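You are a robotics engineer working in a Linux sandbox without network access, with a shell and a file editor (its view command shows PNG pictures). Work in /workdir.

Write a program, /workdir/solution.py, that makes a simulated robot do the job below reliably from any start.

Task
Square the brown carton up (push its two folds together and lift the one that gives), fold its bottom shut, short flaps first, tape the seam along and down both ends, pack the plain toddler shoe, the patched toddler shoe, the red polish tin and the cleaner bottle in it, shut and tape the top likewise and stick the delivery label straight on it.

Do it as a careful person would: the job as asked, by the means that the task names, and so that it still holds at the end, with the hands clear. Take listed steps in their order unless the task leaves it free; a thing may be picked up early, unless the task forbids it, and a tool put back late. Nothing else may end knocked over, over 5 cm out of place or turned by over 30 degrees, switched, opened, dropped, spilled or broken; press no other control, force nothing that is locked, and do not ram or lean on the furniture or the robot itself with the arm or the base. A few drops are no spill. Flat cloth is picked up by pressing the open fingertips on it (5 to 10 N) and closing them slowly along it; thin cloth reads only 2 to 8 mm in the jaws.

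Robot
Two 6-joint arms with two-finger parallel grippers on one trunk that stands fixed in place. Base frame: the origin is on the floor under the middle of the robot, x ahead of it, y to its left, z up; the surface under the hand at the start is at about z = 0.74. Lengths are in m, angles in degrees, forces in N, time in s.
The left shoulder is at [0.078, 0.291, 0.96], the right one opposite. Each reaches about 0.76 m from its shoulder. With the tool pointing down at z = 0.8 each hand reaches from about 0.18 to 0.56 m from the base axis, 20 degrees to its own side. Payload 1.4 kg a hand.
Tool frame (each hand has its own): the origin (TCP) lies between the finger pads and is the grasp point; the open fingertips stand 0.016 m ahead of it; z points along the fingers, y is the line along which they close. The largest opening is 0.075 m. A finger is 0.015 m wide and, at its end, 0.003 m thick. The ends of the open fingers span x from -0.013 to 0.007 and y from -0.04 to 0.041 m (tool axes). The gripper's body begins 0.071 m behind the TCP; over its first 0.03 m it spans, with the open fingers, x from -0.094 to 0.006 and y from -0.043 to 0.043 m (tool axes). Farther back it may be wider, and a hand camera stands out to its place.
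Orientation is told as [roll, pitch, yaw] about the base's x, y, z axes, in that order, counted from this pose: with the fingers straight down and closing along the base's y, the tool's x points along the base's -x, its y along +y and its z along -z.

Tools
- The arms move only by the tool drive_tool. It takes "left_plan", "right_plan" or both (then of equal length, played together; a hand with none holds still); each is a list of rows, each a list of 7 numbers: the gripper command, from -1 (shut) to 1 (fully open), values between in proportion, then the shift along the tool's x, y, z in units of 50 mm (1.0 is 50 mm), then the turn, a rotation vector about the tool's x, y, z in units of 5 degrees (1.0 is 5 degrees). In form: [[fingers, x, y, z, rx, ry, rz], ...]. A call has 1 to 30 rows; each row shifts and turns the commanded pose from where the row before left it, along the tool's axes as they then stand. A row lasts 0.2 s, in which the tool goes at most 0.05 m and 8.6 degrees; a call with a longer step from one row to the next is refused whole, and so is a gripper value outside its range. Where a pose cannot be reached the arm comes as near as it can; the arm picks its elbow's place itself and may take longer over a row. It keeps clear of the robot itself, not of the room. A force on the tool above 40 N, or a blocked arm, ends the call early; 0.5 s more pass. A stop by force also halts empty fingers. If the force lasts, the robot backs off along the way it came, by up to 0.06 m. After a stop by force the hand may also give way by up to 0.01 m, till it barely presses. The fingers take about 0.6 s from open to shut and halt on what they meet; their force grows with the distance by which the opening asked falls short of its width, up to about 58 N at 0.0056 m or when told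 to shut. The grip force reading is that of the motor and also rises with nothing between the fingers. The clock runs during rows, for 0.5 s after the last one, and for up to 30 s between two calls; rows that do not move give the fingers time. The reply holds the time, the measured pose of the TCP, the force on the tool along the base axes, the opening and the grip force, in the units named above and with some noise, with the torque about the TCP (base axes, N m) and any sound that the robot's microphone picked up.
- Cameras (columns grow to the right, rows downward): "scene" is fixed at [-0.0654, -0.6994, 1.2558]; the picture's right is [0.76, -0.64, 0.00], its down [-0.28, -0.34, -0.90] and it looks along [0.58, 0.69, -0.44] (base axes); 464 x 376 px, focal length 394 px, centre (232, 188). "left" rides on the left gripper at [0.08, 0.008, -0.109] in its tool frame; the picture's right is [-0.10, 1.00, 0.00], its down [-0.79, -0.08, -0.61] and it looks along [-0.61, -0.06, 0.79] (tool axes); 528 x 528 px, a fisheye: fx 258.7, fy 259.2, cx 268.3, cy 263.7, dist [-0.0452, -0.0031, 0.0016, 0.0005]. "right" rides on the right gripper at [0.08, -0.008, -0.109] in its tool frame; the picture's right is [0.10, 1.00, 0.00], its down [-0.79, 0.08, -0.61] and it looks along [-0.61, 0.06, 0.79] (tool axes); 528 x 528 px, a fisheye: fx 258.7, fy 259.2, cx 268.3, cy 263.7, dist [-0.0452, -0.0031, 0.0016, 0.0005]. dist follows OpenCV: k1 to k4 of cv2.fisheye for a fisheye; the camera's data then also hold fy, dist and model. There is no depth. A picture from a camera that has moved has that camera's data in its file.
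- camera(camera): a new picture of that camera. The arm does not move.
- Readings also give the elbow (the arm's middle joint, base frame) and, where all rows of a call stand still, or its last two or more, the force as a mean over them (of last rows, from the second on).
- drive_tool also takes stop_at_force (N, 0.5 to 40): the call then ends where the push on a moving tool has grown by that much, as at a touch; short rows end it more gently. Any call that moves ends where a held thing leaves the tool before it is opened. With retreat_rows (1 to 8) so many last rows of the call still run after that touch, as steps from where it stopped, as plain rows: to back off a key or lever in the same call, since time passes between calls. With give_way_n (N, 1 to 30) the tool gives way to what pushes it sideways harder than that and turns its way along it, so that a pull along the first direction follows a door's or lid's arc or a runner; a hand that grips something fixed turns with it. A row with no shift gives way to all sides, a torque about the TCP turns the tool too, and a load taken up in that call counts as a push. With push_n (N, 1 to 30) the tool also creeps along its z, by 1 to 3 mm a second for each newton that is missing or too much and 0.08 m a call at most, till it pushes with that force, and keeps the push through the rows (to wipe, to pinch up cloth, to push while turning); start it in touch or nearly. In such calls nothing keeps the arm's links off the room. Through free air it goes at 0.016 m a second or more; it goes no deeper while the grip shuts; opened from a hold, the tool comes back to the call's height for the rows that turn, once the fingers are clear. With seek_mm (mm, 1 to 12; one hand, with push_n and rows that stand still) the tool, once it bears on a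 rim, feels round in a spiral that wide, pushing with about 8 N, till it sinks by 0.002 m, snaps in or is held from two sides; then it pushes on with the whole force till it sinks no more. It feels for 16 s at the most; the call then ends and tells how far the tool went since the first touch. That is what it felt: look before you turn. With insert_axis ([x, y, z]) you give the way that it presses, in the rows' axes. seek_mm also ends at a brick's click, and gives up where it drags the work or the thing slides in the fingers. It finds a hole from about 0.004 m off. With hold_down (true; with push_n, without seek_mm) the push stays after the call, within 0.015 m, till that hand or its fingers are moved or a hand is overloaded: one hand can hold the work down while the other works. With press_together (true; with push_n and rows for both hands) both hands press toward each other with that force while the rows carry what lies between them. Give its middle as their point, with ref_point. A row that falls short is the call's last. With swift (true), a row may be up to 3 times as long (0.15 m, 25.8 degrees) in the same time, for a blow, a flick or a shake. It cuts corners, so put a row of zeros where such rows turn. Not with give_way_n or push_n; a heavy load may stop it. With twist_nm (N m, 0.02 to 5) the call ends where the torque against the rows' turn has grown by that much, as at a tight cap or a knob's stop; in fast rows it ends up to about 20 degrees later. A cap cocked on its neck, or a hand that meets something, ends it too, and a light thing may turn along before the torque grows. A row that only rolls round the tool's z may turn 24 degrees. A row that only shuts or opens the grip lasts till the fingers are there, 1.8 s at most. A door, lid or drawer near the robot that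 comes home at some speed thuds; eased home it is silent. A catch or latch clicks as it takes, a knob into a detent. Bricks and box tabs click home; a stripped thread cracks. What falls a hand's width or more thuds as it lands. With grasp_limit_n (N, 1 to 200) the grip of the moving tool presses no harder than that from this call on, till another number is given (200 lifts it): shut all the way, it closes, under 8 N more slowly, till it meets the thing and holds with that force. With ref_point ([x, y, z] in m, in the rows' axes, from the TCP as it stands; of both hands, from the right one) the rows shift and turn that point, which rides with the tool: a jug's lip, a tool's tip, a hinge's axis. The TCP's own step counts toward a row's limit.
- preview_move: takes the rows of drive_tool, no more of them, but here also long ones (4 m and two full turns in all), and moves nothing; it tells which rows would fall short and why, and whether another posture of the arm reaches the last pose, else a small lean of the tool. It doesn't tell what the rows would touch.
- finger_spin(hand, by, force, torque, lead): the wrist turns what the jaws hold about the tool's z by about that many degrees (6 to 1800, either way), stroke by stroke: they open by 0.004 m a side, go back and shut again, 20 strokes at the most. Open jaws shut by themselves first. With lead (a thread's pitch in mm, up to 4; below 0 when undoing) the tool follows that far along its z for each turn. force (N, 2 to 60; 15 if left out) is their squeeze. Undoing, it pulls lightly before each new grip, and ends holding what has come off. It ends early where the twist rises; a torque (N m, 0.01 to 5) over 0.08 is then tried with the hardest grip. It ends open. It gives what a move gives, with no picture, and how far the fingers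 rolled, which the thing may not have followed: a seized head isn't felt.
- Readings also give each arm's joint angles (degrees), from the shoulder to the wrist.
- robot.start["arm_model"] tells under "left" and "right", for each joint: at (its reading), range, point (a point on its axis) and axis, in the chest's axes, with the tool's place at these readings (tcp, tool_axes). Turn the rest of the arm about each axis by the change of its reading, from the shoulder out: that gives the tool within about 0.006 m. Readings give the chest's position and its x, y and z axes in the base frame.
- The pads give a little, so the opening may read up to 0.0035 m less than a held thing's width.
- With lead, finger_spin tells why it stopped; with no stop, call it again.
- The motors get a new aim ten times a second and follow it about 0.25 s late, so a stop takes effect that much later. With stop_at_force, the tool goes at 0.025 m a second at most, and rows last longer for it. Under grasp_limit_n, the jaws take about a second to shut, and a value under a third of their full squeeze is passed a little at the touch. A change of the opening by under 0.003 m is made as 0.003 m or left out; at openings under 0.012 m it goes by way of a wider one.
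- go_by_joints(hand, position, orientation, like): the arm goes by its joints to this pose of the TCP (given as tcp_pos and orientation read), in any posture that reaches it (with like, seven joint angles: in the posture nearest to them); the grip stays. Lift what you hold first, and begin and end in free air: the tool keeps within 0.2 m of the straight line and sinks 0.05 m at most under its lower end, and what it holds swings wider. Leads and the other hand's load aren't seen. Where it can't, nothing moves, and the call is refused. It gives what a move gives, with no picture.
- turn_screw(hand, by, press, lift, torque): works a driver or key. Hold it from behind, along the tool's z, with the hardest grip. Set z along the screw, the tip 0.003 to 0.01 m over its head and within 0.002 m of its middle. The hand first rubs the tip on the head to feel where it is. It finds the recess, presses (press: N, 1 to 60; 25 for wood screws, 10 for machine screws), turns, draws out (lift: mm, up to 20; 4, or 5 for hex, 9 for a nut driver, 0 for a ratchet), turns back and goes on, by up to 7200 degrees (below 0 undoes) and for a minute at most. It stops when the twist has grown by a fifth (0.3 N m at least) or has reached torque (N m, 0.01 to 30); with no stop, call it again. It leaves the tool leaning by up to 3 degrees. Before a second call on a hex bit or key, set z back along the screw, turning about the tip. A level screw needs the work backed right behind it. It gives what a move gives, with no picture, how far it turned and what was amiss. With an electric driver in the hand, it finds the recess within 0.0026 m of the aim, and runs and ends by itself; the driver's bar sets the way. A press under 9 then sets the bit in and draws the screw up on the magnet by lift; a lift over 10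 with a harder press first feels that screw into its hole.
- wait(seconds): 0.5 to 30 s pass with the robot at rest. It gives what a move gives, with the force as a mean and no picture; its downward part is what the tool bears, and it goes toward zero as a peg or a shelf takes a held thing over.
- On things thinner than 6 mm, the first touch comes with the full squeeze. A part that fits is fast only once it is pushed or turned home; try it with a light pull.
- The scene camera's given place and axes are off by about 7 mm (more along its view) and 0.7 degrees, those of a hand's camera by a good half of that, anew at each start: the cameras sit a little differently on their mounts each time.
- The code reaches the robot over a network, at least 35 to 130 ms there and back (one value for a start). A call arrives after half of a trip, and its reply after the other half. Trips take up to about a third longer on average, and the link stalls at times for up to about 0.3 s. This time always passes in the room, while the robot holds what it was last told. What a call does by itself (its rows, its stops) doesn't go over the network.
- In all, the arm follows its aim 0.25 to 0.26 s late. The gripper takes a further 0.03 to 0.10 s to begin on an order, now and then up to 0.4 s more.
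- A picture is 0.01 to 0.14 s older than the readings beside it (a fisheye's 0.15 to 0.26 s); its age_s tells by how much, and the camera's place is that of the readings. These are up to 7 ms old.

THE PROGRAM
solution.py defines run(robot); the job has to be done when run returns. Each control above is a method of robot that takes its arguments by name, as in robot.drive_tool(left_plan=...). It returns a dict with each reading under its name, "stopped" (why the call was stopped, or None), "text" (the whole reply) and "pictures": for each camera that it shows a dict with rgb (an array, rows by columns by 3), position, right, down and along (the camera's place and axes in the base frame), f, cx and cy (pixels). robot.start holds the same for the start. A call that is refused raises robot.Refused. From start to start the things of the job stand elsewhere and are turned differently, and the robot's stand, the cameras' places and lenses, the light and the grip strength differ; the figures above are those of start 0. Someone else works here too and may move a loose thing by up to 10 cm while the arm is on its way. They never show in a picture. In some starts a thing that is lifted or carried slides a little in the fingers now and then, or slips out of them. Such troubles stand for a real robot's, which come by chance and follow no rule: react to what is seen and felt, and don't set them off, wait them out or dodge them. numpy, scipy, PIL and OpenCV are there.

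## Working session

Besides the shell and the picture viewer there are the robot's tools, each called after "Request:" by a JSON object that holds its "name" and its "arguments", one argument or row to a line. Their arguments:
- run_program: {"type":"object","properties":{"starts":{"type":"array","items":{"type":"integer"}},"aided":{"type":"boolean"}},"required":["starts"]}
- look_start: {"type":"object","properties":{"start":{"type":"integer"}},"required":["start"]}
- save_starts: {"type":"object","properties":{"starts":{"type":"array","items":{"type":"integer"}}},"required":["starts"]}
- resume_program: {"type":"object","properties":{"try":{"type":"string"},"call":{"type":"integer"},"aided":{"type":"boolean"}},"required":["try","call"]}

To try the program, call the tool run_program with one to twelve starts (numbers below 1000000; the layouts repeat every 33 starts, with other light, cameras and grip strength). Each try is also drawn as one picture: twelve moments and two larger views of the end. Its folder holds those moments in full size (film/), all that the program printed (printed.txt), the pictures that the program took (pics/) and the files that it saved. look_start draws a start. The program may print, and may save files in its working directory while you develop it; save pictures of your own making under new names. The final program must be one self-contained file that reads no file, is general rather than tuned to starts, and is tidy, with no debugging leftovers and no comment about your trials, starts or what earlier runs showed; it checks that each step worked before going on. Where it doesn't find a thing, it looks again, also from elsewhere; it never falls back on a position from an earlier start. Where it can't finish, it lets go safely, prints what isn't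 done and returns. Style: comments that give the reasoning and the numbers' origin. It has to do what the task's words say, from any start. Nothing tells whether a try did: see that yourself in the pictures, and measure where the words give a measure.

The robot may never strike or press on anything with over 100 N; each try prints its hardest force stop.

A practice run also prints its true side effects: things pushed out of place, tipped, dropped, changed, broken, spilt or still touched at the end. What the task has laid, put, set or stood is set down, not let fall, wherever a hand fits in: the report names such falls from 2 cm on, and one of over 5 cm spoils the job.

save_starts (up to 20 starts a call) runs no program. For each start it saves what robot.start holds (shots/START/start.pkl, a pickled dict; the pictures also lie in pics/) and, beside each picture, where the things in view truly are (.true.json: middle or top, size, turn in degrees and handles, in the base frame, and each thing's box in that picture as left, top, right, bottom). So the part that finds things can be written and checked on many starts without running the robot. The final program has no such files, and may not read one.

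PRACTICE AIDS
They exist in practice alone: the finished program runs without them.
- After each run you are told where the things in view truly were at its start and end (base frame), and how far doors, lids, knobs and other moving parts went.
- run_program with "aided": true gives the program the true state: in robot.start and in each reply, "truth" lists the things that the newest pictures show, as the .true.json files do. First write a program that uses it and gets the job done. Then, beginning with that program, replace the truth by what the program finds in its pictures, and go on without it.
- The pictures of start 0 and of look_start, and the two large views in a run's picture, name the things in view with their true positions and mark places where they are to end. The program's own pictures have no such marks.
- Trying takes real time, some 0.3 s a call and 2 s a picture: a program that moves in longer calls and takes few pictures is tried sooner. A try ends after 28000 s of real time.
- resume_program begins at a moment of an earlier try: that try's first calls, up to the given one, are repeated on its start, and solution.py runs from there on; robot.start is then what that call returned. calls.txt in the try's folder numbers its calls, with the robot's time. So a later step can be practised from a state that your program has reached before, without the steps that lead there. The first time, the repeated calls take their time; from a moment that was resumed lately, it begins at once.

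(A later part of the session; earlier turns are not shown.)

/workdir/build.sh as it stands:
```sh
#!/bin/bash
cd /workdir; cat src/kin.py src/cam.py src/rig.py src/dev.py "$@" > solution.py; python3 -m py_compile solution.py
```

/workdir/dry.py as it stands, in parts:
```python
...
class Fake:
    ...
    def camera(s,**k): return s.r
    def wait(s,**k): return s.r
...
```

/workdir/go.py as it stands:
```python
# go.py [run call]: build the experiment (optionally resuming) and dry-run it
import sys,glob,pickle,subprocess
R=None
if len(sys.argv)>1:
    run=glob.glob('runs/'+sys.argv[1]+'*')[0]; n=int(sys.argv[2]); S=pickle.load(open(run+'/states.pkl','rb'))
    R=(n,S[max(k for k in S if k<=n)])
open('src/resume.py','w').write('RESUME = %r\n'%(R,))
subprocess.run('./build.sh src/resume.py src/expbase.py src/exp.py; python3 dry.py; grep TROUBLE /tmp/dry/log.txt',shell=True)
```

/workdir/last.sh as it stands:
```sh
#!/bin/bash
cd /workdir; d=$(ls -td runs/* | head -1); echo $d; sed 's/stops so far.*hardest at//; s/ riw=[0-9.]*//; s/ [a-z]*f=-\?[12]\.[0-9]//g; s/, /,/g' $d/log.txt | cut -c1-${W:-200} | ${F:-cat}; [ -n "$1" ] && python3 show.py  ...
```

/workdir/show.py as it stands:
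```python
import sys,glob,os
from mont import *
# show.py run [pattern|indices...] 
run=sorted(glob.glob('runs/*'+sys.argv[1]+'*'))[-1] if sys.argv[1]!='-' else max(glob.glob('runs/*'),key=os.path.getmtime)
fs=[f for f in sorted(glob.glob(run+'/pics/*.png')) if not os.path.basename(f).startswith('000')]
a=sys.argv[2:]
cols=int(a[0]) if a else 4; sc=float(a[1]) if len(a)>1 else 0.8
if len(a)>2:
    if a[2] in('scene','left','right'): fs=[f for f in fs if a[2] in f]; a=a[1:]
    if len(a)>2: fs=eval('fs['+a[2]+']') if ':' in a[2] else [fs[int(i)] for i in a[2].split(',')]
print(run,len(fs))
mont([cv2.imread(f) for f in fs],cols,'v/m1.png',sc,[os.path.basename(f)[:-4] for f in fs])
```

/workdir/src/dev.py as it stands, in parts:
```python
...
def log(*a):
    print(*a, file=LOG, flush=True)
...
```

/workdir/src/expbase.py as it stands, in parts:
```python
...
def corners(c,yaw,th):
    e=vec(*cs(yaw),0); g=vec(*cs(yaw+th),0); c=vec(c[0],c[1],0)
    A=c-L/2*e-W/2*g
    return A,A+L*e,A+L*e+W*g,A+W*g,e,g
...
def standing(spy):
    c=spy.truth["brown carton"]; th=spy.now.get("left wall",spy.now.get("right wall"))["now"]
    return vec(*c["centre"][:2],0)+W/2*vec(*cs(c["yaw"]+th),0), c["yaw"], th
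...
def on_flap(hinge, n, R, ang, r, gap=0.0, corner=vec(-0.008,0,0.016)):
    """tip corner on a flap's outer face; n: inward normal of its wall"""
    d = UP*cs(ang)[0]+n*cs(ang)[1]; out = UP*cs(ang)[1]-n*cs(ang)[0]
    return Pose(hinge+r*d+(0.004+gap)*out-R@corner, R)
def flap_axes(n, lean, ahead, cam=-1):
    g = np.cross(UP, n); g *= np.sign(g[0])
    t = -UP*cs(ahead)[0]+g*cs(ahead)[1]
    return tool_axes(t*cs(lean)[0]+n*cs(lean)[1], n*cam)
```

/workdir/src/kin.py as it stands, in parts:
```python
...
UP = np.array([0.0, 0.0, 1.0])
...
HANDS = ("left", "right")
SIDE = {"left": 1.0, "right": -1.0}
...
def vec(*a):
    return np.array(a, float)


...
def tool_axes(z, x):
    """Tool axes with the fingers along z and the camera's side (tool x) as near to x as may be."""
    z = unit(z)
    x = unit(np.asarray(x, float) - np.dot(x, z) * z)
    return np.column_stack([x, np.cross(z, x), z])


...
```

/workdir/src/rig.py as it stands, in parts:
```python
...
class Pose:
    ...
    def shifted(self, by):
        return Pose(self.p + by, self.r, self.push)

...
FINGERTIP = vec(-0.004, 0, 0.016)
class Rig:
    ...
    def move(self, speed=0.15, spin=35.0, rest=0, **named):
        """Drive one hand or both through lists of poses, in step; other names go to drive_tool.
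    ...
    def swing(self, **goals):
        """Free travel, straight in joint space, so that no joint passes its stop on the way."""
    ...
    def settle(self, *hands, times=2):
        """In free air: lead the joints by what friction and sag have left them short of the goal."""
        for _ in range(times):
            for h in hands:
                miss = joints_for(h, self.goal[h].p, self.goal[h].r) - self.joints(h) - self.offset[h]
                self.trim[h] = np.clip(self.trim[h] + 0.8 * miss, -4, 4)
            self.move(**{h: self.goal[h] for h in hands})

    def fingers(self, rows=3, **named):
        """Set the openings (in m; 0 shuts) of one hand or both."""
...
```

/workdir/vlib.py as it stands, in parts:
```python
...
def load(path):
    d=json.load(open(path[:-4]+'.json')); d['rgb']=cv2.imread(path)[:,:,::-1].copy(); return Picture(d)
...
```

View /workdir/start0/pics/000_scene.png

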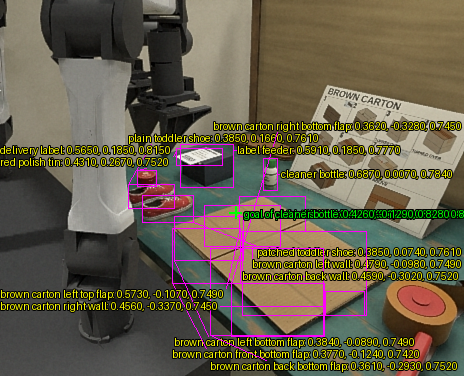

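View /workdir/v/m1.png

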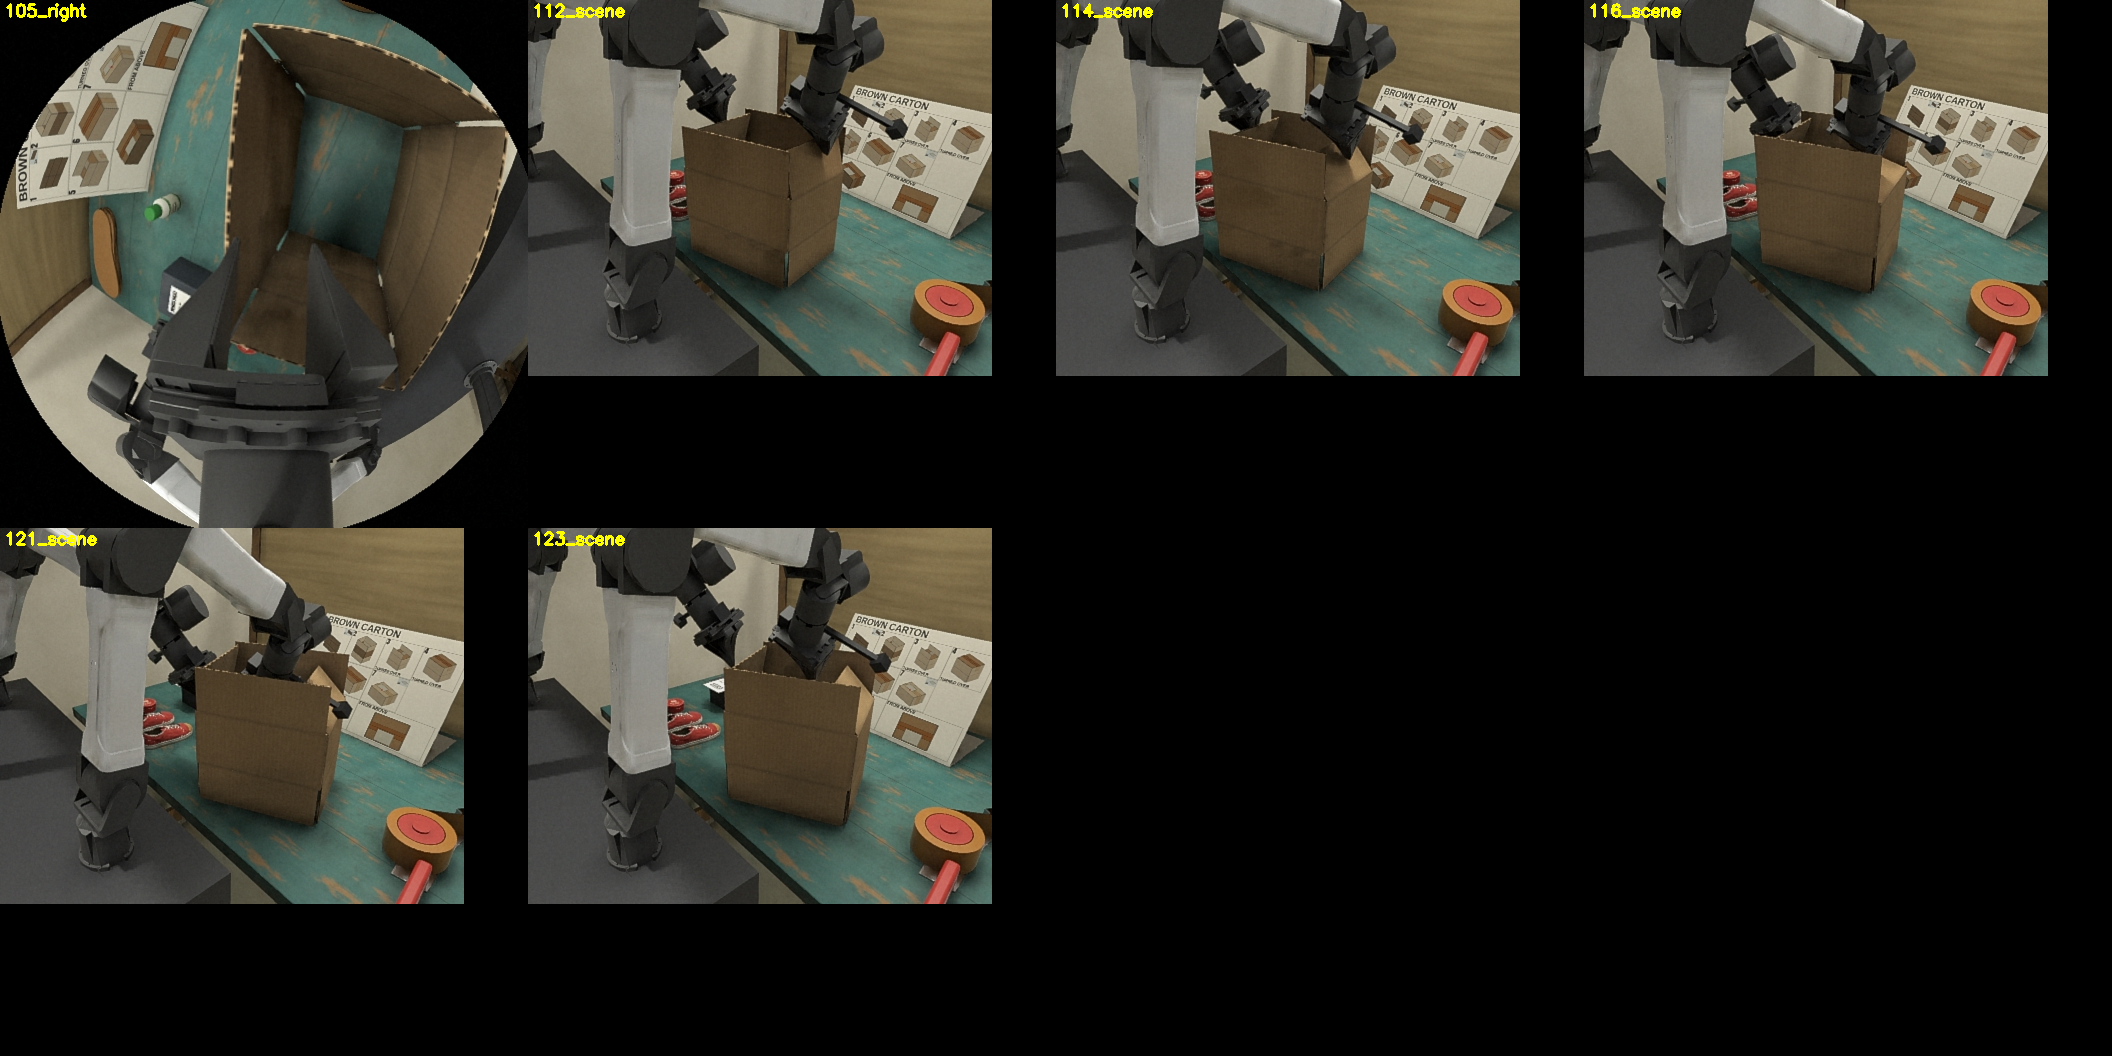

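```bash
cd /workdir; sed -n 4,12p runs/030_start0/log.txt | sed 's/.*\]  / /' | cut -c1-150; echo; sed 's/.*\]  / /' runs/029_start0/log.txt | cut -c1-150 | tail -18; python3 - <<'E'
import pickle
S=pickle.load(open('runs/030_start0/states.pkl','rb'))
for n in (84,85,87,89):
    t=pickle.loads(S[n])['_truth']
    print(n)
    for k in t:
        if 'bottom' in k: print('  ',k,t[k]['pivot'],t[k]['centre'],t[k]['handles'],t[k]['now'])
E
```

```text
 babf=1.3 letf=1.3 lew=82 riw=82 C[0.318, -0.172, 0.881] y-75 t90
 lebf=15.8 letf=1.3 lew=81.2 ribf=15.8 riw=81.2 C[0.321, -0.171, 0.881] y-74 t90
#86 cam scene  lebf=15.8 letf=1.3 lew=81.2 ribf=15.8 riw=81.2 C[0.321, -0.171, 0.881] y-74 t90
 babf=-5.3 frbf=-1.4 lebf=23.1 letf=1.3 lew=81.1 ribf=41.8 riw=81.1 C[0.319, -0.187, 0.881] y-69 t90
#88 cam scene  babf=-5.3 frbf=-1.4 lebf=23.1 letf=1.3 lew=81.1 ribf=41.8 riw=81.1 C[0.319, -0.187, 0.881] y-69 t90
 babf=-2.2 frbf=-1.4 lebf=23.4 letf=1.3 lew=87.2 ribf=75.7 riw=87.2 C[0.338, -0.224, 0.881] y-64 t90
#90 cam scene  babf=-2.2 frbf=-1.4 lebf=23.4 letf=1.3 lew=87.2 ribf=75.7 riw=87.2 C[0.338, -0.224, 0.881] y-64 t90
 babf=-1.4 frbf=-1.4 lebf=9.5 letf=1.3 lew=88 ribf=47.8 riw=88 C[0.335, -0.236, 0.881] y-64 t90
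 babf=-1.5 batf=1.4 frbf=-1.4 lebf=12.5 letf=1.3 lew=87.5 ribf=45 riw=87.5 C[0.362, -0.266, 0.881] y-62 t90

 letf=1.3 lew=85.3 riw=85.3 C[0.433, -0.174, 0.742] y-97 t0
 letf=1.3 lew=85.3 riw=85.3 C[0.433, -0.174, 0.742] y-97 t0
 letf=1.3 lew=85.3 riw=85.3 C[0.433, -0.174, 0.742] y-97 t0
 babf=-10.1 letf=1.3 lew=83 riw=83 C[0.432, -0.173, 0.742] y-98 t0
 babf=-7.3 letf=1.3 lew=83 riw=83 C[0.42, -0.169, 0.77] y-97 t13
 babf=-4.7 letf=1.3 lew=82.9 riw=82.9 C[0.367, -0.179, 0.816] y-92 t34
 babf=-2.1 letf=1.3 lew=82.9 riw=82.9 C[0.294, -0.193, 0.858] y-85 t49
 babf=-2.1 letf=1.3 lew=82.9 riw=82.9 C[0.239, -0.201, 0.881] y-77 t57
 babf=-2.1 letf=1.3 lew=82.9 riw=82.9 C[0.215, -0.203, 0.874] y-74 t54
 babf=-2.1 letf=1.3 lew=82.9 riw=82.9 C[0.22, -0.202, 0.863] y-75 t56
 letf=1.3 lew=82.3 riw=82.3 C[0.258, -0.188, 0.868] y-75 t65
 letf=1.3 lew=82.2 riw=82.2 C[0.26, -0.188, 0.869] y-75 t66
 letf=1.3 lew=82.1 riw=82.1 C[0.282, -0.182, 0.877] y-75 t76
 letf=1.3 lew=82.1 riw=82.1 C[0.305, -0.176, 0.881] y-75 t85
 babf=1.2 letf=1.3 lew=82.1 riw=82.1 C[0.312, -0.174, 0.881] y-75 t89
 babf=1.3 letf=1.3 lew=82 riw=82 C[0.318, -0.172, 0.881] y-75 t90
#79 cam scene  babf=1.3 letf=1.3 lew=82 riw=82 C[0.318, -0.172, 0.881] y-75 t90
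#80 cam right  babf=1.3 letf=1.3 lew=82 riw=82 C[0.318, -0.172, 0.881] y-75 t90
84
   left bottom flap [0.373, -0.043, 0.933] [0.373, -0.043, 0.976] [[0.4, -0.039, 1.011]] 0.0
   front bottom flap [0.318, -0.172, 0.937] [0.319, -0.172, 0.98] [[0.309, -0.134, 1.015]] 0.6
   back bottom flap [0.49, -0.149, 0.937] [0.49, -0.149, 0.98] [[0.499, -0.187, 1.015]] 1.3
   right bottom flap [0.436, -0.278, 0.933] [0.436, -0.278, 0.976] [[0.409, -0.281, 1.011]] 0.0
85
   left bottom flap [0.374, -0.042, 0.933] [0.375, -0.054, 0.975] [[0.404, -0.06, 1.008]] 15.8
   front bottom flap [0.321, -0.171, 0.937] [0.321, -0.171, 0.98] [[0.31, -0.134, 1.015]] -0.2
   back bottom flap [0.493, -0.148, 0.937] [0.494, -0.148, 0.98] [[0.505, -0.185, 1.015]] -0.2
   right bottom flap [0.441, -0.277, 0.933] [0.439, -0.265, 0.975] [[0.411, -0.259, 1.008]] 15.8
87
   left bottom flap [0.361, -0.054, 0.933] [0.364, -0.071, 0.973] [[0.394, -0.079, 1.005]] 23.1
   front bottom flap [0.319, -0.187, 0.937] [0.318, -0.187, 0.98] [[0.303, -0.151, 1.015]] -1.4
   back bottom flap [0.488, -0.15, 0.937] [0.492, -0.149, 0.98] [[0.509, -0.184, 1.015]] -5.3
   right bottom flap [0.447, -0.282, 0.933] [0.441, -0.254, 0.965] [[0.409, -0.237, 0.991]] 41.8
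89
   left bottom flap [0.365, -0.08, 0.933] [0.371, -0.096, 0.973] [[0.402, -0.098, 1.005]] 23.4
   front bottom flap [0.338, -0.224, 0.937] [0.337, -0.225, 0.98] [[0.319, -0.19, 1.015]] -1.4
   back bottom flap [0.498, -0.155, 0.937] [0.499, -0.154, 0.98] [[0.517, -0.189, 1.015]] -2.2
   right bottom flap [0.471, -0.299, 0.933] [0.455, -0.261, 0.944] [[0.416, -0.241, 0.953]] 75.7
```

```bash
cd /workdir; cat > src/exp.py <<'E'
def exp(spy, rig):
    c, yaw, th = standing(spy); A,B,C,D,e,g = corners(c,yaw,th); z = 0.935*UP
    n = {"left": -np.cross(UP,g), "right": np.cross(UP,g)}
    H = {"left": A+0.085*g+z, "right": B+0.085*g+z}
    R = {h: flap_axes(n[h], 50, 15) for h in HANDS}
    F = lambda h, a, gap=0: on_flap(H[h], n[h], R[h], a, 0.066, gap)
    rig.fingers(left=0, right=0)
    rig.move(right=rig.goal["right"].shifted(vec(-0.03,-0.15,0.01)), left=rig.goal["left"].shifted(vec(-0.05,0.03,0.06)))
    rig.swing(**{h: F(h, 0, 0.035) for h in HANDS}); rig.settle(*HANDS, times=1)
    rig.move(speed=0.03, rest=3, **{h: F(h, 0, 0.01) for h in HANDS})
    for a in (0,8,16,24,32,40,50,60,70):
        rig.move(speed=0.03, rest=3, **{h: F(h, a) for h in HANDS}); log("   a", a)
        if a in (16, 40, 70): spy.camera(camera="scene"); spy.camera(camera="left")
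E
python3 go.py 029 80
```

```text
dry ok 2
TROUBLE the right hand cannot reach [ 0.418 -0.311  1.008] [  -8.322    19.6293   74.6078   88.8354   61.6428 -116.66  ]
```

Request:
{"name": "resume_program", "arguments": {
  "try": "runs/029_start0",
  "call": 80,
  "aided": true
}}

```text
start 0: the program ran to its end; ended at 227 s after 2 calls; force stops 0; side effects: none; picture: runs/031_start0/film.png
truly, at the start (base frame, m): plain toddler shoe middle [0.385, 0.166, 0.761], turned -88.0 degrees; brown carton inside top [0.426, -0.129, 0.828], turned -95.0 degrees; patched toddler shoe middle [0.385, 0.074, 0.761], turned -91.0 degrees; red polish tin middle [0.431, 0.267, 0.752], turned 167.0 degrees; cleaner bottle middle [0.687, 0.007, 0.784], turned 69.0 degrees; delivery label middle [0.565, 0.185, 0.815], turned -90.0 degrees; brown carton left bottom flap middle [0.384, -0.089, 0.749], turned to 0.0 degrees (shut 90.0, open 0.0); brown carton front bottom flap middle [0.377, -0.124, 0.742], turned to 0.0 degrees (shut 90.0, open 0.0); brown carton left wall middle [0.479, -0.098, 0.749], turned to 2.0 degrees (shut 90.0, open 0.0); brown carton back bottom flap middle [0.361, -0.293, 0.752], turned to 0.0 degrees (shut 90.0, open 0.0); brown carton right bottom flap middle [0.362, -0.328, 0.745], turned to -0.0 degrees (shut 90.0, open 0.0); label feeder middle [0.591, 0.185, 0.777], turned -90.0 degrees; brown carton back wall middle [0.459, -0.302, 0.752], turned to 178.0 degrees (shut 90.0, open 0.0); brown carton left top flap middle [0.573, -0.107, 0.749], turned to 0.0 degrees (shut 90.0, open 0.0); brown carton right wall middle [0.456, -0.337, 0.745], turned to 2.0 degrees (shut 90.0, open 0.0); brown carton front top flap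 middle [0.574, -0.142, 0.742], turned to 0.0 degrees (shut 90.0, open 0.0)
truly, at the end (base frame, m): brown carton middle [0.318, -0.172, 0.881], turned -75.0 degrees; plain toddler shoe middle [0.385, 0.166, 0.761], turned -88.0 degrees; patched toddler shoe middle [0.385, 0.074, 0.761], turned -91.0 degrees; red polish tin middle [0.431, 0.267, 0.752], turned 167.0 degrees; cleaner bottle middle [0.687, 0.007, 0.784], turned 69.0 degrees; delivery label middle [0.565, 0.185, 0.815], turned -90.0 degrees; brown carton right bottom flap middle [0.436, -0.278, 0.976], turned to 0.0 degrees (shut 90.0, open 0.0); brown carton left bottom flap middle [0.373, -0.043, 0.976], turned to 0.0 degrees (shut 90.0, open 0.0); brown carton left wall middle [0.373, -0.043, 0.881], turned to 82.0 degrees (shut 90.0, open 0.0); brown carton front bottom flap middle [0.319, -0.172, 0.98], turned to 0.6 degrees (shut 90.0, open 0.0); brown carton back bottom flap middle [0.49, -0.149, 0.98], turned to 1.3 degrees (shut 90.0, open 0.0); brown carton right wall middle [0.436, -0.278, 0.881], turned to 82.0 degrees (shut 90.0, open 0.0); brown carton left top flap middle [0.373, -0.044, 0.787], turned to 1.3 degrees (shut 90.0, open 0.0); brown carton back wall middle [0.49, -0.149, 0.881], turned to 98.0 degrees (shut 90.0, open 0.0); brown carton right top flap middle [0.436, -0.278, 0.787], turned to 0.0 degrees (shut 90.0, open 0.0); label feeder middle [0.591, 0.185, 0.777], turned -90.0 degrees
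truly, parts that move: brown carton left bottom flap turns from 90 (shut) to 0 (open) degrees: 0 at the start, 0 to 0 on the way, 0 at the end; brown carton front bottom flap turns from 90 (shut) to 0 (open) degrees: 0 at the start, 0 to 0.6 on the way, 0.6 at the end; brown carton left wall turns from 90 (shut) to 0 (open) degrees: 2 at the start, 2 to 82 on the way, 82 at the end; brown carton back bottom flap turns from 90 (shut) to 0 (open) degrees: 0 at the start, 0 to 1.3 on the way, 1.3 at the end; brown carton right bottom flap turns from 90 (shut) to 0 (open) degrees: -0 at the start, -0 to -0 on the way, 0 at the end; brown carton back wall turns from 90 (shut) to 0 (open) degrees: 178 at the start, 98 to 178 on the way, 98 at the end; brown carton left top flap turns from 90 (shut) to 0 (open) degrees: 0 at the start, 0 to 1.3 on the way, 1.3 at the end; brown carton right wall turns from 90 (shut) to 0 (open) degrees: 2 at the start, 2 to 82 on the way, 82 at the end
```

```bash
cd /workdir; ./last.sh 3 0.9
```

```text
runs/031_start0
#81 t226 L[0.462,0.047,0.917] F[2,-1,0] o0 e[0,1,-1] R[0.442,-0.138,1.055] F[-4,-2,-2] o0 e[-2,-1,0]  lew=82 C[0.318,-0.172,0.881] y-75 t90
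#82 t227 L[0.413,0.076,0.976] F[6,-2,1] o0 e[1,0,-3] R[0.414,-0.293,1.066] F[4,2,3] o0 e[-2,-3,-2]  lew=82 C[0.318,-0.172,0.881] y-75 t90
TROUBLE the right hand cannot reach [ 0.418 -0.311  1.008] [  -8.322    19.6293   74.6078   88.8354   61.6428 -116.66  ]
runs/031_start0 1
```

```bash
cd /workdir; sed -i 's/flap_axes(n\[h\], 50, 15)/flap_axes(n[h], 48, 32)/' src/exp.py; python3 go.py 029 80
```

```text
dry ok 2
TROUBLE the right hand cannot reach [ 0.419 -0.308  1.003] [  -8.8611   11.4539   87.0365   76.8902   59.6458 -118.5283]
```

```bash
cd /workdir; python3 - <<'E'
s=open('src/exp.py').read()
s=s.replace("R = {h: flap_axes(n[h], 48, 32) for h in HANDS}","R = {h: tool_axes(flap_axes(n[h], 42, 18)[:,2], -g) for h in HANDS}").replace("a, 0.066, gap)","a, 0.066, gap+0.002, FINGERTIP)")
open('src/exp.py','w').write(s)
E
python3 go.py 029 80
```

```text
dry ok 2
TROUBLE the right hand cannot reach [ 0.421 -0.319  1.008] [-14.7549  30.9339  62.3501  88.5549  53.5295 -36.6803]
```

```bash
cd /workdir; sed -i 's/flap_axes(n\[h\], 42, 18)/flap_axes(n[h], 42, 32)/' src/exp.py; python3 go.py 029 80
```

```text
dry ok 14
```

Request:
{"name": "resume_program", "arguments": {
  "try": "runs/029_start0",
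  "call": 80,
  "aided": true
}}

```text
start 0: the program ran to its end; ended at 249 s after 20 calls; force stops 0; side effects: parcel left bottom is still touched; parcel back bottom is still touched; parcel right bottom is still touched; parcel front bottom is still touched; picture: runs/032_start0/film.png
truly, at the start (base frame, m): plain toddler shoe middle [0.385, 0.166, 0.761], turned -88.0 degrees; brown carton inside top [0.426, -0.129, 0.828], turned -95.0 degrees; patched toddler shoe middle [0.385, 0.074, 0.761], turned -91.0 degrees; red polish tin middle [0.431, 0.267, 0.752], turned 167.0 degrees; cleaner bottle middle [0.687, 0.007, 0.784], turned 69.0 degrees; delivery label middle [0.565, 0.185, 0.815], turned -90.0 degrees; brown carton left bottom flap middle [0.384, -0.089, 0.749], turned to 0.0 degrees (shut 90.0, open 0.0); brown carton front bottom flap middle [0.377, -0.124, 0.742], turned to 0.0 degrees (shut 90.0, open 0.0); brown carton left wall middle [0.479, -0.098, 0.749], turned to 2.0 degrees (shut 90.0, open 0.0); brown carton back bottom flap middle [0.361, -0.293, 0.752], turned to 0.0 degrees (shut 90.0, open 0.0); brown carton right bottom flap middle [0.362, -0.328, 0.745], turned to -0.0 degrees (shut 90.0, open 0.0); label feeder middle [0.591, 0.185, 0.777], turned -90.0 degrees; brown carton back wall middle [0.459, -0.302, 0.752], turned to 178.0 degrees (shut 90.0, open 0.0); brown carton left top flap middle [0.573, -0.107, 0.749], turned to 0.0 degrees (shut 90.0, open 0.0); brown carton right wall middle [0.456, -0.337, 0.745], turned to 2.0 degrees (shut 90.0, open 0.0); brown carton front top flap middle [0.574, -0.142, 0.742], turned to 0.0 degrees (shut 90.0, open 0.0)
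truly, at the end (base frame, m): brown carton middle [0.318, -0.17, 0.881], turned -22.0 degrees; plain toddler shoe middle [0.385, 0.166, 0.761], turned -88.0 degrees; brown carton inside top [0.351, -0.09, 0.931], turned -22.0 degrees; patched toddler shoe middle [0.385, 0.074, 0.761], turned -91.0 degrees; cleaner bottle middle [0.687, 0.007, 0.784], turned 69.0 degrees; delivery label middle [0.565, 0.185, 0.815], turned -90.0 degrees; brown carton left bottom flap middle [0.292, -0.113, 0.976], turned to 1.4 degrees (shut 90.0, open 0.0); brown carton right bottom flap middle [0.515, -0.204, 0.976], turned to 2.4 degrees (shut 90.0, open 0.0); brown carton front bottom flap middle [0.318, -0.171, 0.98], turned to -1.3 degrees (shut 90.0, open 0.0); brown carton back bottom flap middle [0.489, -0.147, 0.98], turned to -0.9 degrees (shut 90.0, open 0.0); brown carton left wall middle [0.292, -0.112, 0.881], turned to 28.4 degrees (shut 90.0, open 0.0); brown carton right wall middle [0.515, -0.206, 0.881], turned to 28.4 degrees (shut 90.0, open 0.0); brown carton back wall middle [0.489, -0.148, 0.881], turned to 151.6 degrees (shut 90.0, open 0.0); brown carton left top flap middle [0.292, -0.113, 0.787], turned to 0.8 degrees (shut 90.0, open 0.0); brown carton right top flap middle [0.515, -0.206, 0.787], turned to 0.0 degrees (shut 90.0, open 0.0); brown carton front top flap middle [0.319, -0.17, 0.783], turned to 0.4 degrees (shut 90.0, open 0.0)
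truly, parts that move: brown carton left bottom flap turns from 90 (shut) to 0 (open) degrees: 0 at the start, 0 to 12.6 on the way, 1.4 at the end; brown carton front bottom flap turns from 90 (shut) to 0 (open) degrees: 0 at the start, -1.4 to 0.6 on the way, -1.3 at the end; brown carton left wall turns from 90 (shut) to 0 (open) degrees: 2 at the start, 2 to 82 on the way, 28.4 at the end; brown carton back bottom flap turns from 90 (shut) to 0 (open) degrees: 0 at the start, -1.3 to 1.3 on the way, -0.9 at the end; brown carton right bottom flap turns from 90 (shut) to 0 (open) degrees: -0 at the start, -0 to 11.3 on the way, 2.4 at the end; brown carton back wall turns from 90 (shut) to 0 (open) degrees: 178 at the start, 98 to 178 on the way, 151.6 at the end; brown carton left top flap turns from 90 (shut) to 0 (open) degrees: 0 at the start, 0 to 1.3 on the way, 0.8 at the end; brown carton right wall turns from 90 (shut) to 0 (open) degrees: 2 at the start, 2 to 82 on the way, 28.4 at the end
```

```bash
cd /workdir; ./last.sh 3 0.9
```

```text
runs/032_start0
#81 t226 L[0.462,0.047,0.917] F[2,-1,0] o0 e[0,1,-1] R[0.442,-0.138,1.055] F[-4,-2,-2] o0 e[-2,-1,0]  lew=82 C[0.318,-0.172,0.881] y-75 t90
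#82 t227 L[0.413,0.076,0.976] F[6,-2,1] o0 e[1,0,-2] R[0.414,-0.292,1.065] F[2,1,1] o0 e[-2,-3,-2]  lew=82 C[0.318,-0.172,0.881] y-75 t90
#83 t231 L[0.359,0.003,1.014] F[2,-2,2] o0 e[-1,1,-2] R[0.435,-0.332,1.015] F[-1,2,0] o0 e[-2,-3,1]  lew=82 C[0.318,-0.172,0.881] y-75 t90
#84 t232 L[0.36,0.003,1.016] F[1,0,1] o0 e[0,1,-1] R[0.437,-0.329,1.014] F[-3,2,0] o0 e[-2,-2,1]  lew=82 C[0.318,-0.172,0.881] y-75 t90
#85 t234 L[0.363,-0.021,1.015] F[-2,2,-1] o0 e[-1,2,-2] R[0.435,-0.304,1.014] F[-1,1,-2] o0 e[0,-2,-1]  lew=82 C[0.318,-0.172,0.881] y-75 t90
#86 t236 L[0.363,-0.031,1.015] F[-2,2,-1] o0 e[-2,2,-3] R[0.435,-0.293,1.014] F[-1,0,-2] o0 e[0,-1,-1]  lew=82 C[0.318,-0.17,0.881] y-75 t90
   a 0
#87 t237 L[0.365,-0.038,1.014] F[-2,4,-2] o0 e[-1,4,-3] R[0.435,-0.286,1.013] F[4,-4,2] o0 e[2,-4,-2]  lebf=6.3 lew=82 ribf=6.1 C[0.319,-0.171,0.881] y-74 t90
   a 8
#88 t239 L[0.367,-0.045,1.012] F[-2,5,1] o0 e[0,6,-5] R[0.434,-0.28,1.011] F[3,-6,2] o0 e[2,-7,-3]  lebf=12.6 lew=81.9 ribf=11.3 C[0.319,-0.171,0.881] y-74 t90
   a 16
#89 cam scene  lebf=12.6 lew=81.9 ribf=11.3 C[0.319,-0.171,0.881] y-74 t90
#90 cam left  lebf=12.6 lew=81.9 ribf=11.3 C[0.319,-0.171,0.881] y-74 t90
#91 t241 L[0.367,-0.055,1.008] F[-2,4,-1] o0 e[-1,5,-6] R[0.434,-0.27,1.008] F[4,-4,1] o0 e[3,-7,-4]  lebf=4.7 lew=57.1 ribf=4.7 C[0.331,-0.17,0.881] y-50 t90
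   a 24
#92 t242 L[0.368,-0.065,1.007] F[-2,4,-1] o0 e[-2,4,-4] R[0.43,-0.26,1.005] F[4,-3,0] o0 e[0,-5,-3]  lebf=3.5 lew=48.3 ribf=3.5 C[0.342,-0.169,0.881] y-42 t90
   a 32
#93 t244 L[0.369,-0.073,1.003] F[-2,5,-1] o0 e[-2,4,-3] R[0.43,-0.251,1.002] F[4,-3,2] o0 e[2,-4,-2]  lebf=3.6 lew=41.8 ribf=3.4 C[0.337,-0.167,0.881] y-37 t90
   a 40
#94 cam scene  lebf=3.6 lew=41.8 ribf=3.4 C[0.337,-0.167,0.881] y-37 t90
#95 cam left  lebf=3.6 lew=41.8 ribf=3.4 C[0.337,-0.167,0.881] y-37 t90
#96 t246 L[0.369,-0.082,0.995] F[-2,4,-2] o0 e[-3,4,-4] R[0.428,-0.242,0.995] F[4,-4,1] o0 e[1,-4,-1]  lebf=3.4 lew=36 ribf=3.3 C[0.327,-0.169,0.881] y-30 t90
   a 50
#97 t247 L[0.371,-0.089,0.987] F[-2,3,0] o0 e[-2,4,-3] R[0.427,-0.235,0.986] F[2,-2,1] o0 e[1,-5,-2]  lebf=3.1 lew=32.1 ribf=3.1 C[0.322,-0.17,0.881] y-26 t90
   a 60
#98 t249 L[0.372,-0.096,0.978] F[-2,4,1] o0 e[-2,2,-2] R[0.427,-0.228,0.978] F[4,-3,1] o0 e[1,-4,-1]  lew=28.4 C[0.318,-0.17,0.881] y-22 t90
   a 70
#99 cam scene  lew=28.4 C[0.318,-0.17,0.881] y-22 t90
#100 cam left  lew=28.4 C[0.318,-0.17,0.881] y-22 t90
runs/032_start0 7
```

View /workdir/v/m1.png

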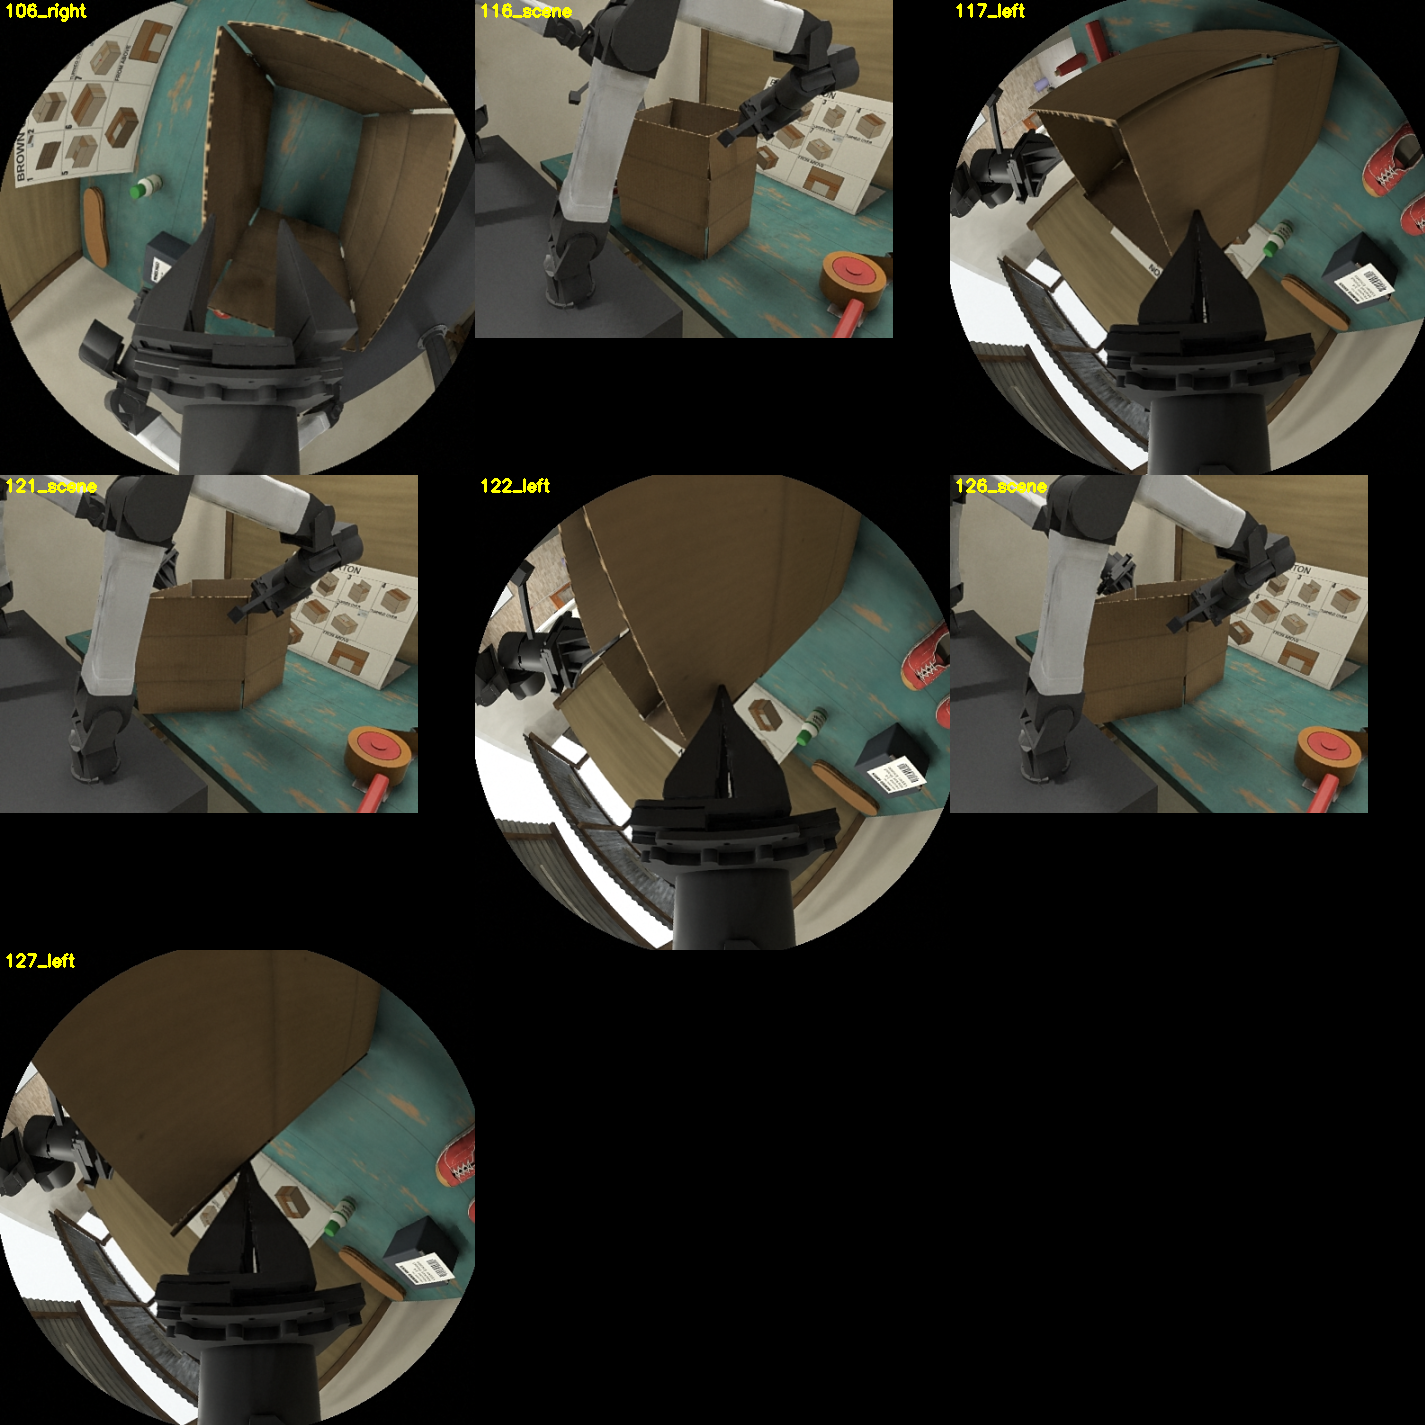

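```bash
cd /workdir
cat > src/exp.py <<'E'
def exp(spy, rig):
    c, yaw, th = standing(spy); A,B,C,D,e,g = corners(c,yaw,th); z = 0.933*UP
    n = {"left": -np.cross(UP,g), "right": np.cross(UP,g)}
    H = {"left": A+0.098*g+z, "right": B+0.098*g+z}
    lean = lambda a: np.interp(a, [0,15,30,60,90,135], [0,3,13,27,30,24])
    def F(h, a, up=0):
        R = flap_axes(n[h], lean(a), 24); gap = np.interp(a, [0,15,30], [0.012,0.007,0.0])
        return on_flap(H[h], n[h], R, a, 0.064, gap).shifted(up*UP)
    rig.fingers(left=0, right=0)
    rig.move(right=rig.goal["right"].shifted(vec(-0.03,-0.17,0.01)), left=rig.goal["left"].shifted(vec(-0.05,0.03,0.1)))
    rig.swing(**{h: F(h, 0).shifted(-0.03*n[h]) for h in HANDS}); rig.settle(*HANDS, times=1)
    for a in (0,10,20,30,45,60,75,90,105,120,135,150):
        rig.move(speed=0.03, rest=2, **{h: F(h, a) for h in HANDS}); log("   a", a)
        if a in (20, 60, 135): spy.camera(camera="scene")
    for a in (135,120,105,90,75):
        rig.move(speed=0.03, rest=2, **{h: F(h, a) for h in HANDS}); log("   a", a)
    spy.camera(camera="scene")
E
python3 go.py 029 80
```

```text
dry ok 21
```

Request:
{"name": "resume_program", "arguments": {
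  "try": "runs/029_start0",
  "call": 80,
  "aided": true
}}

```text
start 0: the program ran to its end; ended at 259 s after 25 calls; force stops 0; side effects: none; picture: runs/033_start0/film.png
truly, at the start (base frame, m): plain toddler shoe middle [0.385, 0.166, 0.761], turned -88.0 degrees; brown carton inside top [0.426, -0.129, 0.828], turned -95.0 degrees; patched toddler shoe middle [0.385, 0.074, 0.761], turned -91.0 degrees; red polish tin middle [0.431, 0.267, 0.752], turned 167.0 degrees; cleaner bottle middle [0.687, 0.007, 0.784], turned 69.0 degrees; delivery label middle [0.565, 0.185, 0.815], turned -90.0 degrees; brown carton left bottom flap middle [0.384, -0.089, 0.749], turned to 0.0 degrees (shut 90.0, open 0.0); brown carton front bottom flap middle [0.377, -0.124, 0.742], turned to 0.0 degrees (shut 90.0, open 0.0); brown carton left wall middle [0.479, -0.098, 0.749], turned to 2.0 degrees (shut 90.0, open 0.0); brown carton back bottom flap middle [0.361, -0.293, 0.752], turned to 0.0 degrees (shut 90.0, open 0.0); brown carton right bottom flap middle [0.362, -0.328, 0.745], turned to -0.0 degrees (shut 90.0, open 0.0); label feeder middle [0.591, 0.185, 0.777], turned -90.0 degrees; brown carton back wall middle [0.459, -0.302, 0.752], turned to 178.0 degrees (shut 90.0, open 0.0); brown carton left top flap middle [0.573, -0.107, 0.749], turned to 0.0 degrees (shut 90.0, open 0.0); brown carton right wall middle [0.456, -0.337, 0.745], turned to 2.0 degrees (shut 90.0, open 0.0); brown carton front top flap middle [0.574, -0.142, 0.742], turned to 0.0 degrees (shut 90.0, open 0.0)
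truly, at the end (base frame, m): brown carton middle [0.324, -0.186, 0.881], turned -74.0 degrees; plain toddler shoe middle [0.385, 0.166, 0.761], turned -88.0 degrees; patched toddler shoe middle [0.385, 0.074, 0.761], turned -91.0 degrees; red polish tin middle [0.431, 0.267, 0.752], turned 167.0 degrees; cleaner bottle middle [0.687, 0.007, 0.784], turned 69.0 degrees; delivery label middle [0.565, 0.185, 0.815], turned -90.0 degrees; brown carton left bottom flap middle [0.384, -0.089, 0.941], turned to 79.9 degrees (shut 90.0, open 0.0); brown carton right bottom flap middle [0.432, -0.241, 0.943], turned to 77.2 degrees (shut 90.0, open 0.0); brown carton left wall middle [0.374, -0.048, 0.881], turned to 87.7 degrees (shut 90.0, open 0.0); brown carton back bottom flap middle [0.493, -0.143, 0.98], turned to -1.4 degrees (shut 90.0, open 0.0); brown carton right wall middle [0.442, -0.282, 0.881], turned to 87.7 degrees (shut 90.0, open 0.0); brown carton front bottom flap middle [0.323, -0.186, 0.98], turned to -1.4 degrees (shut 90.0, open 0.0); brown carton back wall middle [0.492, -0.143, 0.881], turned to 92.3 degrees (shut 90.0, open 0.0); brown carton left top flap middle [0.374, -0.049, 0.787], turned to 1.3 degrees (shut 90.0, open 0.0); brown carton right top flap middle [0.442, -0.282, 0.787], turned to 0.0 degrees (shut 90.0, open 0.0); brown carton back top flap middle [0.491, -0.144, 0.783], turned to 1.3 degrees (shut 90.0, open 0.0)
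truly, parts that move: brown carton left bottom flap turns from 90 (shut) to 0 (open) degrees: 0 at the start, 0 to 139.3 on the way, 79.9 at the end; brown carton front bottom flap turns from 90 (shut) to 0 (open) degrees: 0 at the start, -2.4 to 0.6 on the way, -1.4 at the end; brown carton left wall turns from 90 (shut) to 0 (open) degrees: 2 at the start, 2 to 87.7 on the way, 87.7 at the end; brown carton back bottom flap turns from 90 (shut) to 0 (open) degrees: 0 at the start, -3.7 to 1.3 on the way, -1.4 at the end; brown carton right bottom flap turns from 90 (shut) to 0 (open) degrees: -0 at the start, -0 to 140.9 on the way, 77.2 at the end; brown carton back wall turns from 90 (shut) to 0 (open) degrees: 178 at the start, 92.3 to 178 on the way, 92.3 at the end; brown carton left top flap turns from 90 (shut) to 0 (open) degrees: 0 at the start, 0 to 1.3 on the way, 1.3 at the end; brown carton right wall turns from 90 (shut) to 0 (open) degrees: 2 at the start, 2 to 87.7 on the way, 87.7 at the end
```

```bash
cd /workdir; ./last.sh 4 0.9 scene
```

```text
runs/033_start0
#81 t226 L[0.462,0.047,0.917] F[2,-1,0] o0 e[0,1,-1] R[0.442,-0.138,1.055] F[-3,-2,-2] o0 e[-2,-1,0]  lew=82 C[0.318,-0.172,0.881] y-75 t90
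#82 t227 L[0.412,0.076,1.016] F[-1,-1,-2] o0 e[0,1,-3] R[0.415,-0.312,1.066] F[3,1,3] o0 e[-2,-2,-1]  lew=82 C[0.318,-0.172,0.881] y-75 t90
#83 t231 L[0.375,0.006,1.016] F[2,-4,2] o0 e[0,-1,1] R[0.452,-0.328,1.015] F[4,1,2] o0 e[-2,-2,-2]  lew=82 C[0.318,-0.172,0.881] y-75 t90
#84 t231 L[0.375,0.008,1.013] F[-1,2,-2] o0 e[0,0,-1] R[0.455,-0.327,1.018] F[-4,0,-2] o0 e[-1,-2,0]  lew=82 C[0.318,-0.172,0.881] y-75 t90
#85 t234 L[0.379,-0.018,1.015] F[-2,6,-2] o0 e[0,4,1] R[0.45,-0.299,1.017] F[3,-1,0] o0 e[-1,-4,0]  lebf=3.3 lew=82 ribf=3.6 C[0.318,-0.172,0.881] y-75 t90
   a 0
#86 t235 L[0.38,-0.029,1.016] F[-4,8,-3] o0 e[-1,8,1] R[0.45,-0.287,1.02] F[0,-2,-2] o0 e[1,-7,2]  lebf=8.1 lew=81.8 ribf=7.8 C[0.319,-0.172,0.881] y-74 t90
   a 10
#87 t237 L[0.382,-0.038,1.014] F[2,-2,5] o0 e[-1,13,1] R[0.45,-0.277,1.018] F[-2,-3,0] o0 e[2,-11,2]  lebf=13.6 lew=81.8 ribf=13.6 C[0.319,-0.172,0.881] y-74 t90
   a 20
#88 cam scene  lebf=13.6 lew=81.8 ribf=13.6 C[0.319,-0.172,0.881] y-74 t90
#89 t238 L[0.385,-0.051,1.008] F[2,-2,5] o0 e[0,12,2] R[0.45,-0.264,1.013] F[2,-2,4] o0 e[2,-11,3]  lebf=21.9 lew=81.8 ribf=21.9 C[0.319,-0.172,0.881] y-74 t90
   a 30
#90 t240 L[0.389,-0.059,0.997] F[3,-2,5] o0 e[2,16,1] R[0.452,-0.257,1.004] F[2,-4,4] o0 e[6,-15,4]  babf=-2 lebf=29.4 lew=81.8 ribf=28.1 C[0.32,-0.172,0.881] y-74 t90
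   a 45
#91 t241 L[0.391,-0.059,0.981] F[0,4,7] o0 e[2,25,-1] R[0.454,-0.25,0.99] F[0,-5,5] o0 e[8,-17,4]  babf=-3.7 lebf=36.8 lew=83.3 ribf=44.5 C[0.322,-0.179,0.881] y-74 t90
   a 60
#92 cam scene  babf=-3.7 lebf=36.8 lew=83.3 ribf=44.5 C[0.322,-0.179,0.881] y-74 t90
#93 t243 L[0.396,-0.071,0.97] F[0,6,6] o0 e[6,20,3] R[0.453,-0.24,0.972] F[-4,-7,4] o0 e[8,-15,2]  babf=-3.6 lebf=59.4 lew=86.2 ribf=66.5 C[0.326,-0.187,0.881] y-73 t90
   a 75
#94 t245 L[0.401,-0.076,0.958] F[0,4,11] o0 e[11,18,8] R[0.455,-0.234,0.96] F[1,-4,6] o0 e[10,-12,6]  lebf=84.7 lew=87.7 ribf=84.4 C[0.331,-0.19,0.881] y-73 t90
   a 90
#95 t246 L[0.399,-0.098,0.946] F[-2,2,4] o0 e[9,-4,12] R[0.452,-0.223,0.945] F[0,0,4] o0 e[6,0,8]  lebf=102.2 lew=87.7 ribf=100.3 C[0.33,-0.191,0.881] y-73 t90
   a 105
#96 t248 L[0.397,-0.096,0.929] F[-1,2,4] o0 e[7,-7,10] R[0.448,-0.225,0.928] F[-1,0,5] o0 e[2,3,7]  lebf=122.3 lew=87.7 ribf=113.9 C[0.329,-0.191,0.881] y-73 t90
   a 120
#97 t249 L[0.396,-0.09,0.915] F[1,-2,4] o0 e[8,-10,11] R[0.447,-0.231,0.912] F[1,0,3] o0 e[0,6,4]  lebf=137.6 lew=87.7 ribf=128.9 C[0.329,-0.191,0.881] y-73 t90
   a 135
#98 cam scene  lebf=137.6 lew=87.7 ribf=128.9 C[0.329,-0.191,0.881] y-73 t90
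#99 t251 L[0.398,-0.088,0.912] F[1,-6,10] o0 e[12,-21,18] R[0.45,-0.243,0.903] F[0,3,4] o0 e[0,7,6]  lebf=137.9 lew=87.7 ribf=140.9 C[0.33,-0.191,0.881] y-73 t90
   a 150
#100 t252 L[0.394,-0.089,0.913] F[-2,3,1] o0 e[6,-9,8] R[0.449,-0.235,0.91] F[0,0,0] o0 e[1,2,2]  lebf=139.3 lew=86.9 ribf=134.1 C[0.326,-0.188,0.881] y-73 t90
   a 135
#101 t254 L[0.393,-0.094,0.923] F[1,-1,-1] o0 e[4,-5,4] R[0.448,-0.229,0.922] F[0,0,-1] o0 e[2,-1,1]  lebf=127.9 lew=87.3 ribf=124 C[0.324,-0.186,0.881] y-74 t90
   a 120
#102 t256 L[0.393,-0.097,0.937] F[0,-1,-1] o0 e[3,-4,3] R[0.447,-0.224,0.937] F[1,0,-2] o0 e[1,0,0]  lebf=113.4 lew=87.6 ribf=109.5 C[0.324,-0.186,0.881] y-74 t90
   a 105
#103 t257 L[0.393,-0.096,0.95] F[0,0,-1] o0 e[3,-2,0] R[0.445,-0.224,0.954] F[0,1,-2] o0 e[0,-1,1]  lebf=99.4 lew=87.7 ribf=93.6 C[0.324,-0.186,0.881] y-74 t90
   a 90
#104 t259 L[0.39,-0.092,0.967] F[-2,3,-1] o0 e[0,0,0] R[0.445,-0.226,0.97] F[0,0,-2] o0 e[0,0,-1]  lebf=79.9 lew=87.7 ribf=77.2 C[0.324,-0.186,0.881] y-74 t90
   a 75
#105 cam scene  lebf=79.9 lew=87.7 ribf=77.2 C[0.324,-0.186,0.881] y-74 t90
runs/033_start0 4
```

```bash
cd /workdir; cat > src/exp.py <<'E'
def exp(spy, rig):
    rig.move(speed=0.04, rest=3, **{h: rig.goal[h].shifted(vec(0,0.01*SIDE[h],0.03)) for h in HANDS})
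    rig.move(speed=0.06, rest=3, **{h: rig.goal[h].shifted(vec(-0.02,0.04*SIDE[h],0.04)) for h in HANDS})
    spy.camera(camera="right"); spy.wait(seconds=20); spy.camera(camera="left")
E
python3 go.py 033 105
```

```text
dry ok 2
```

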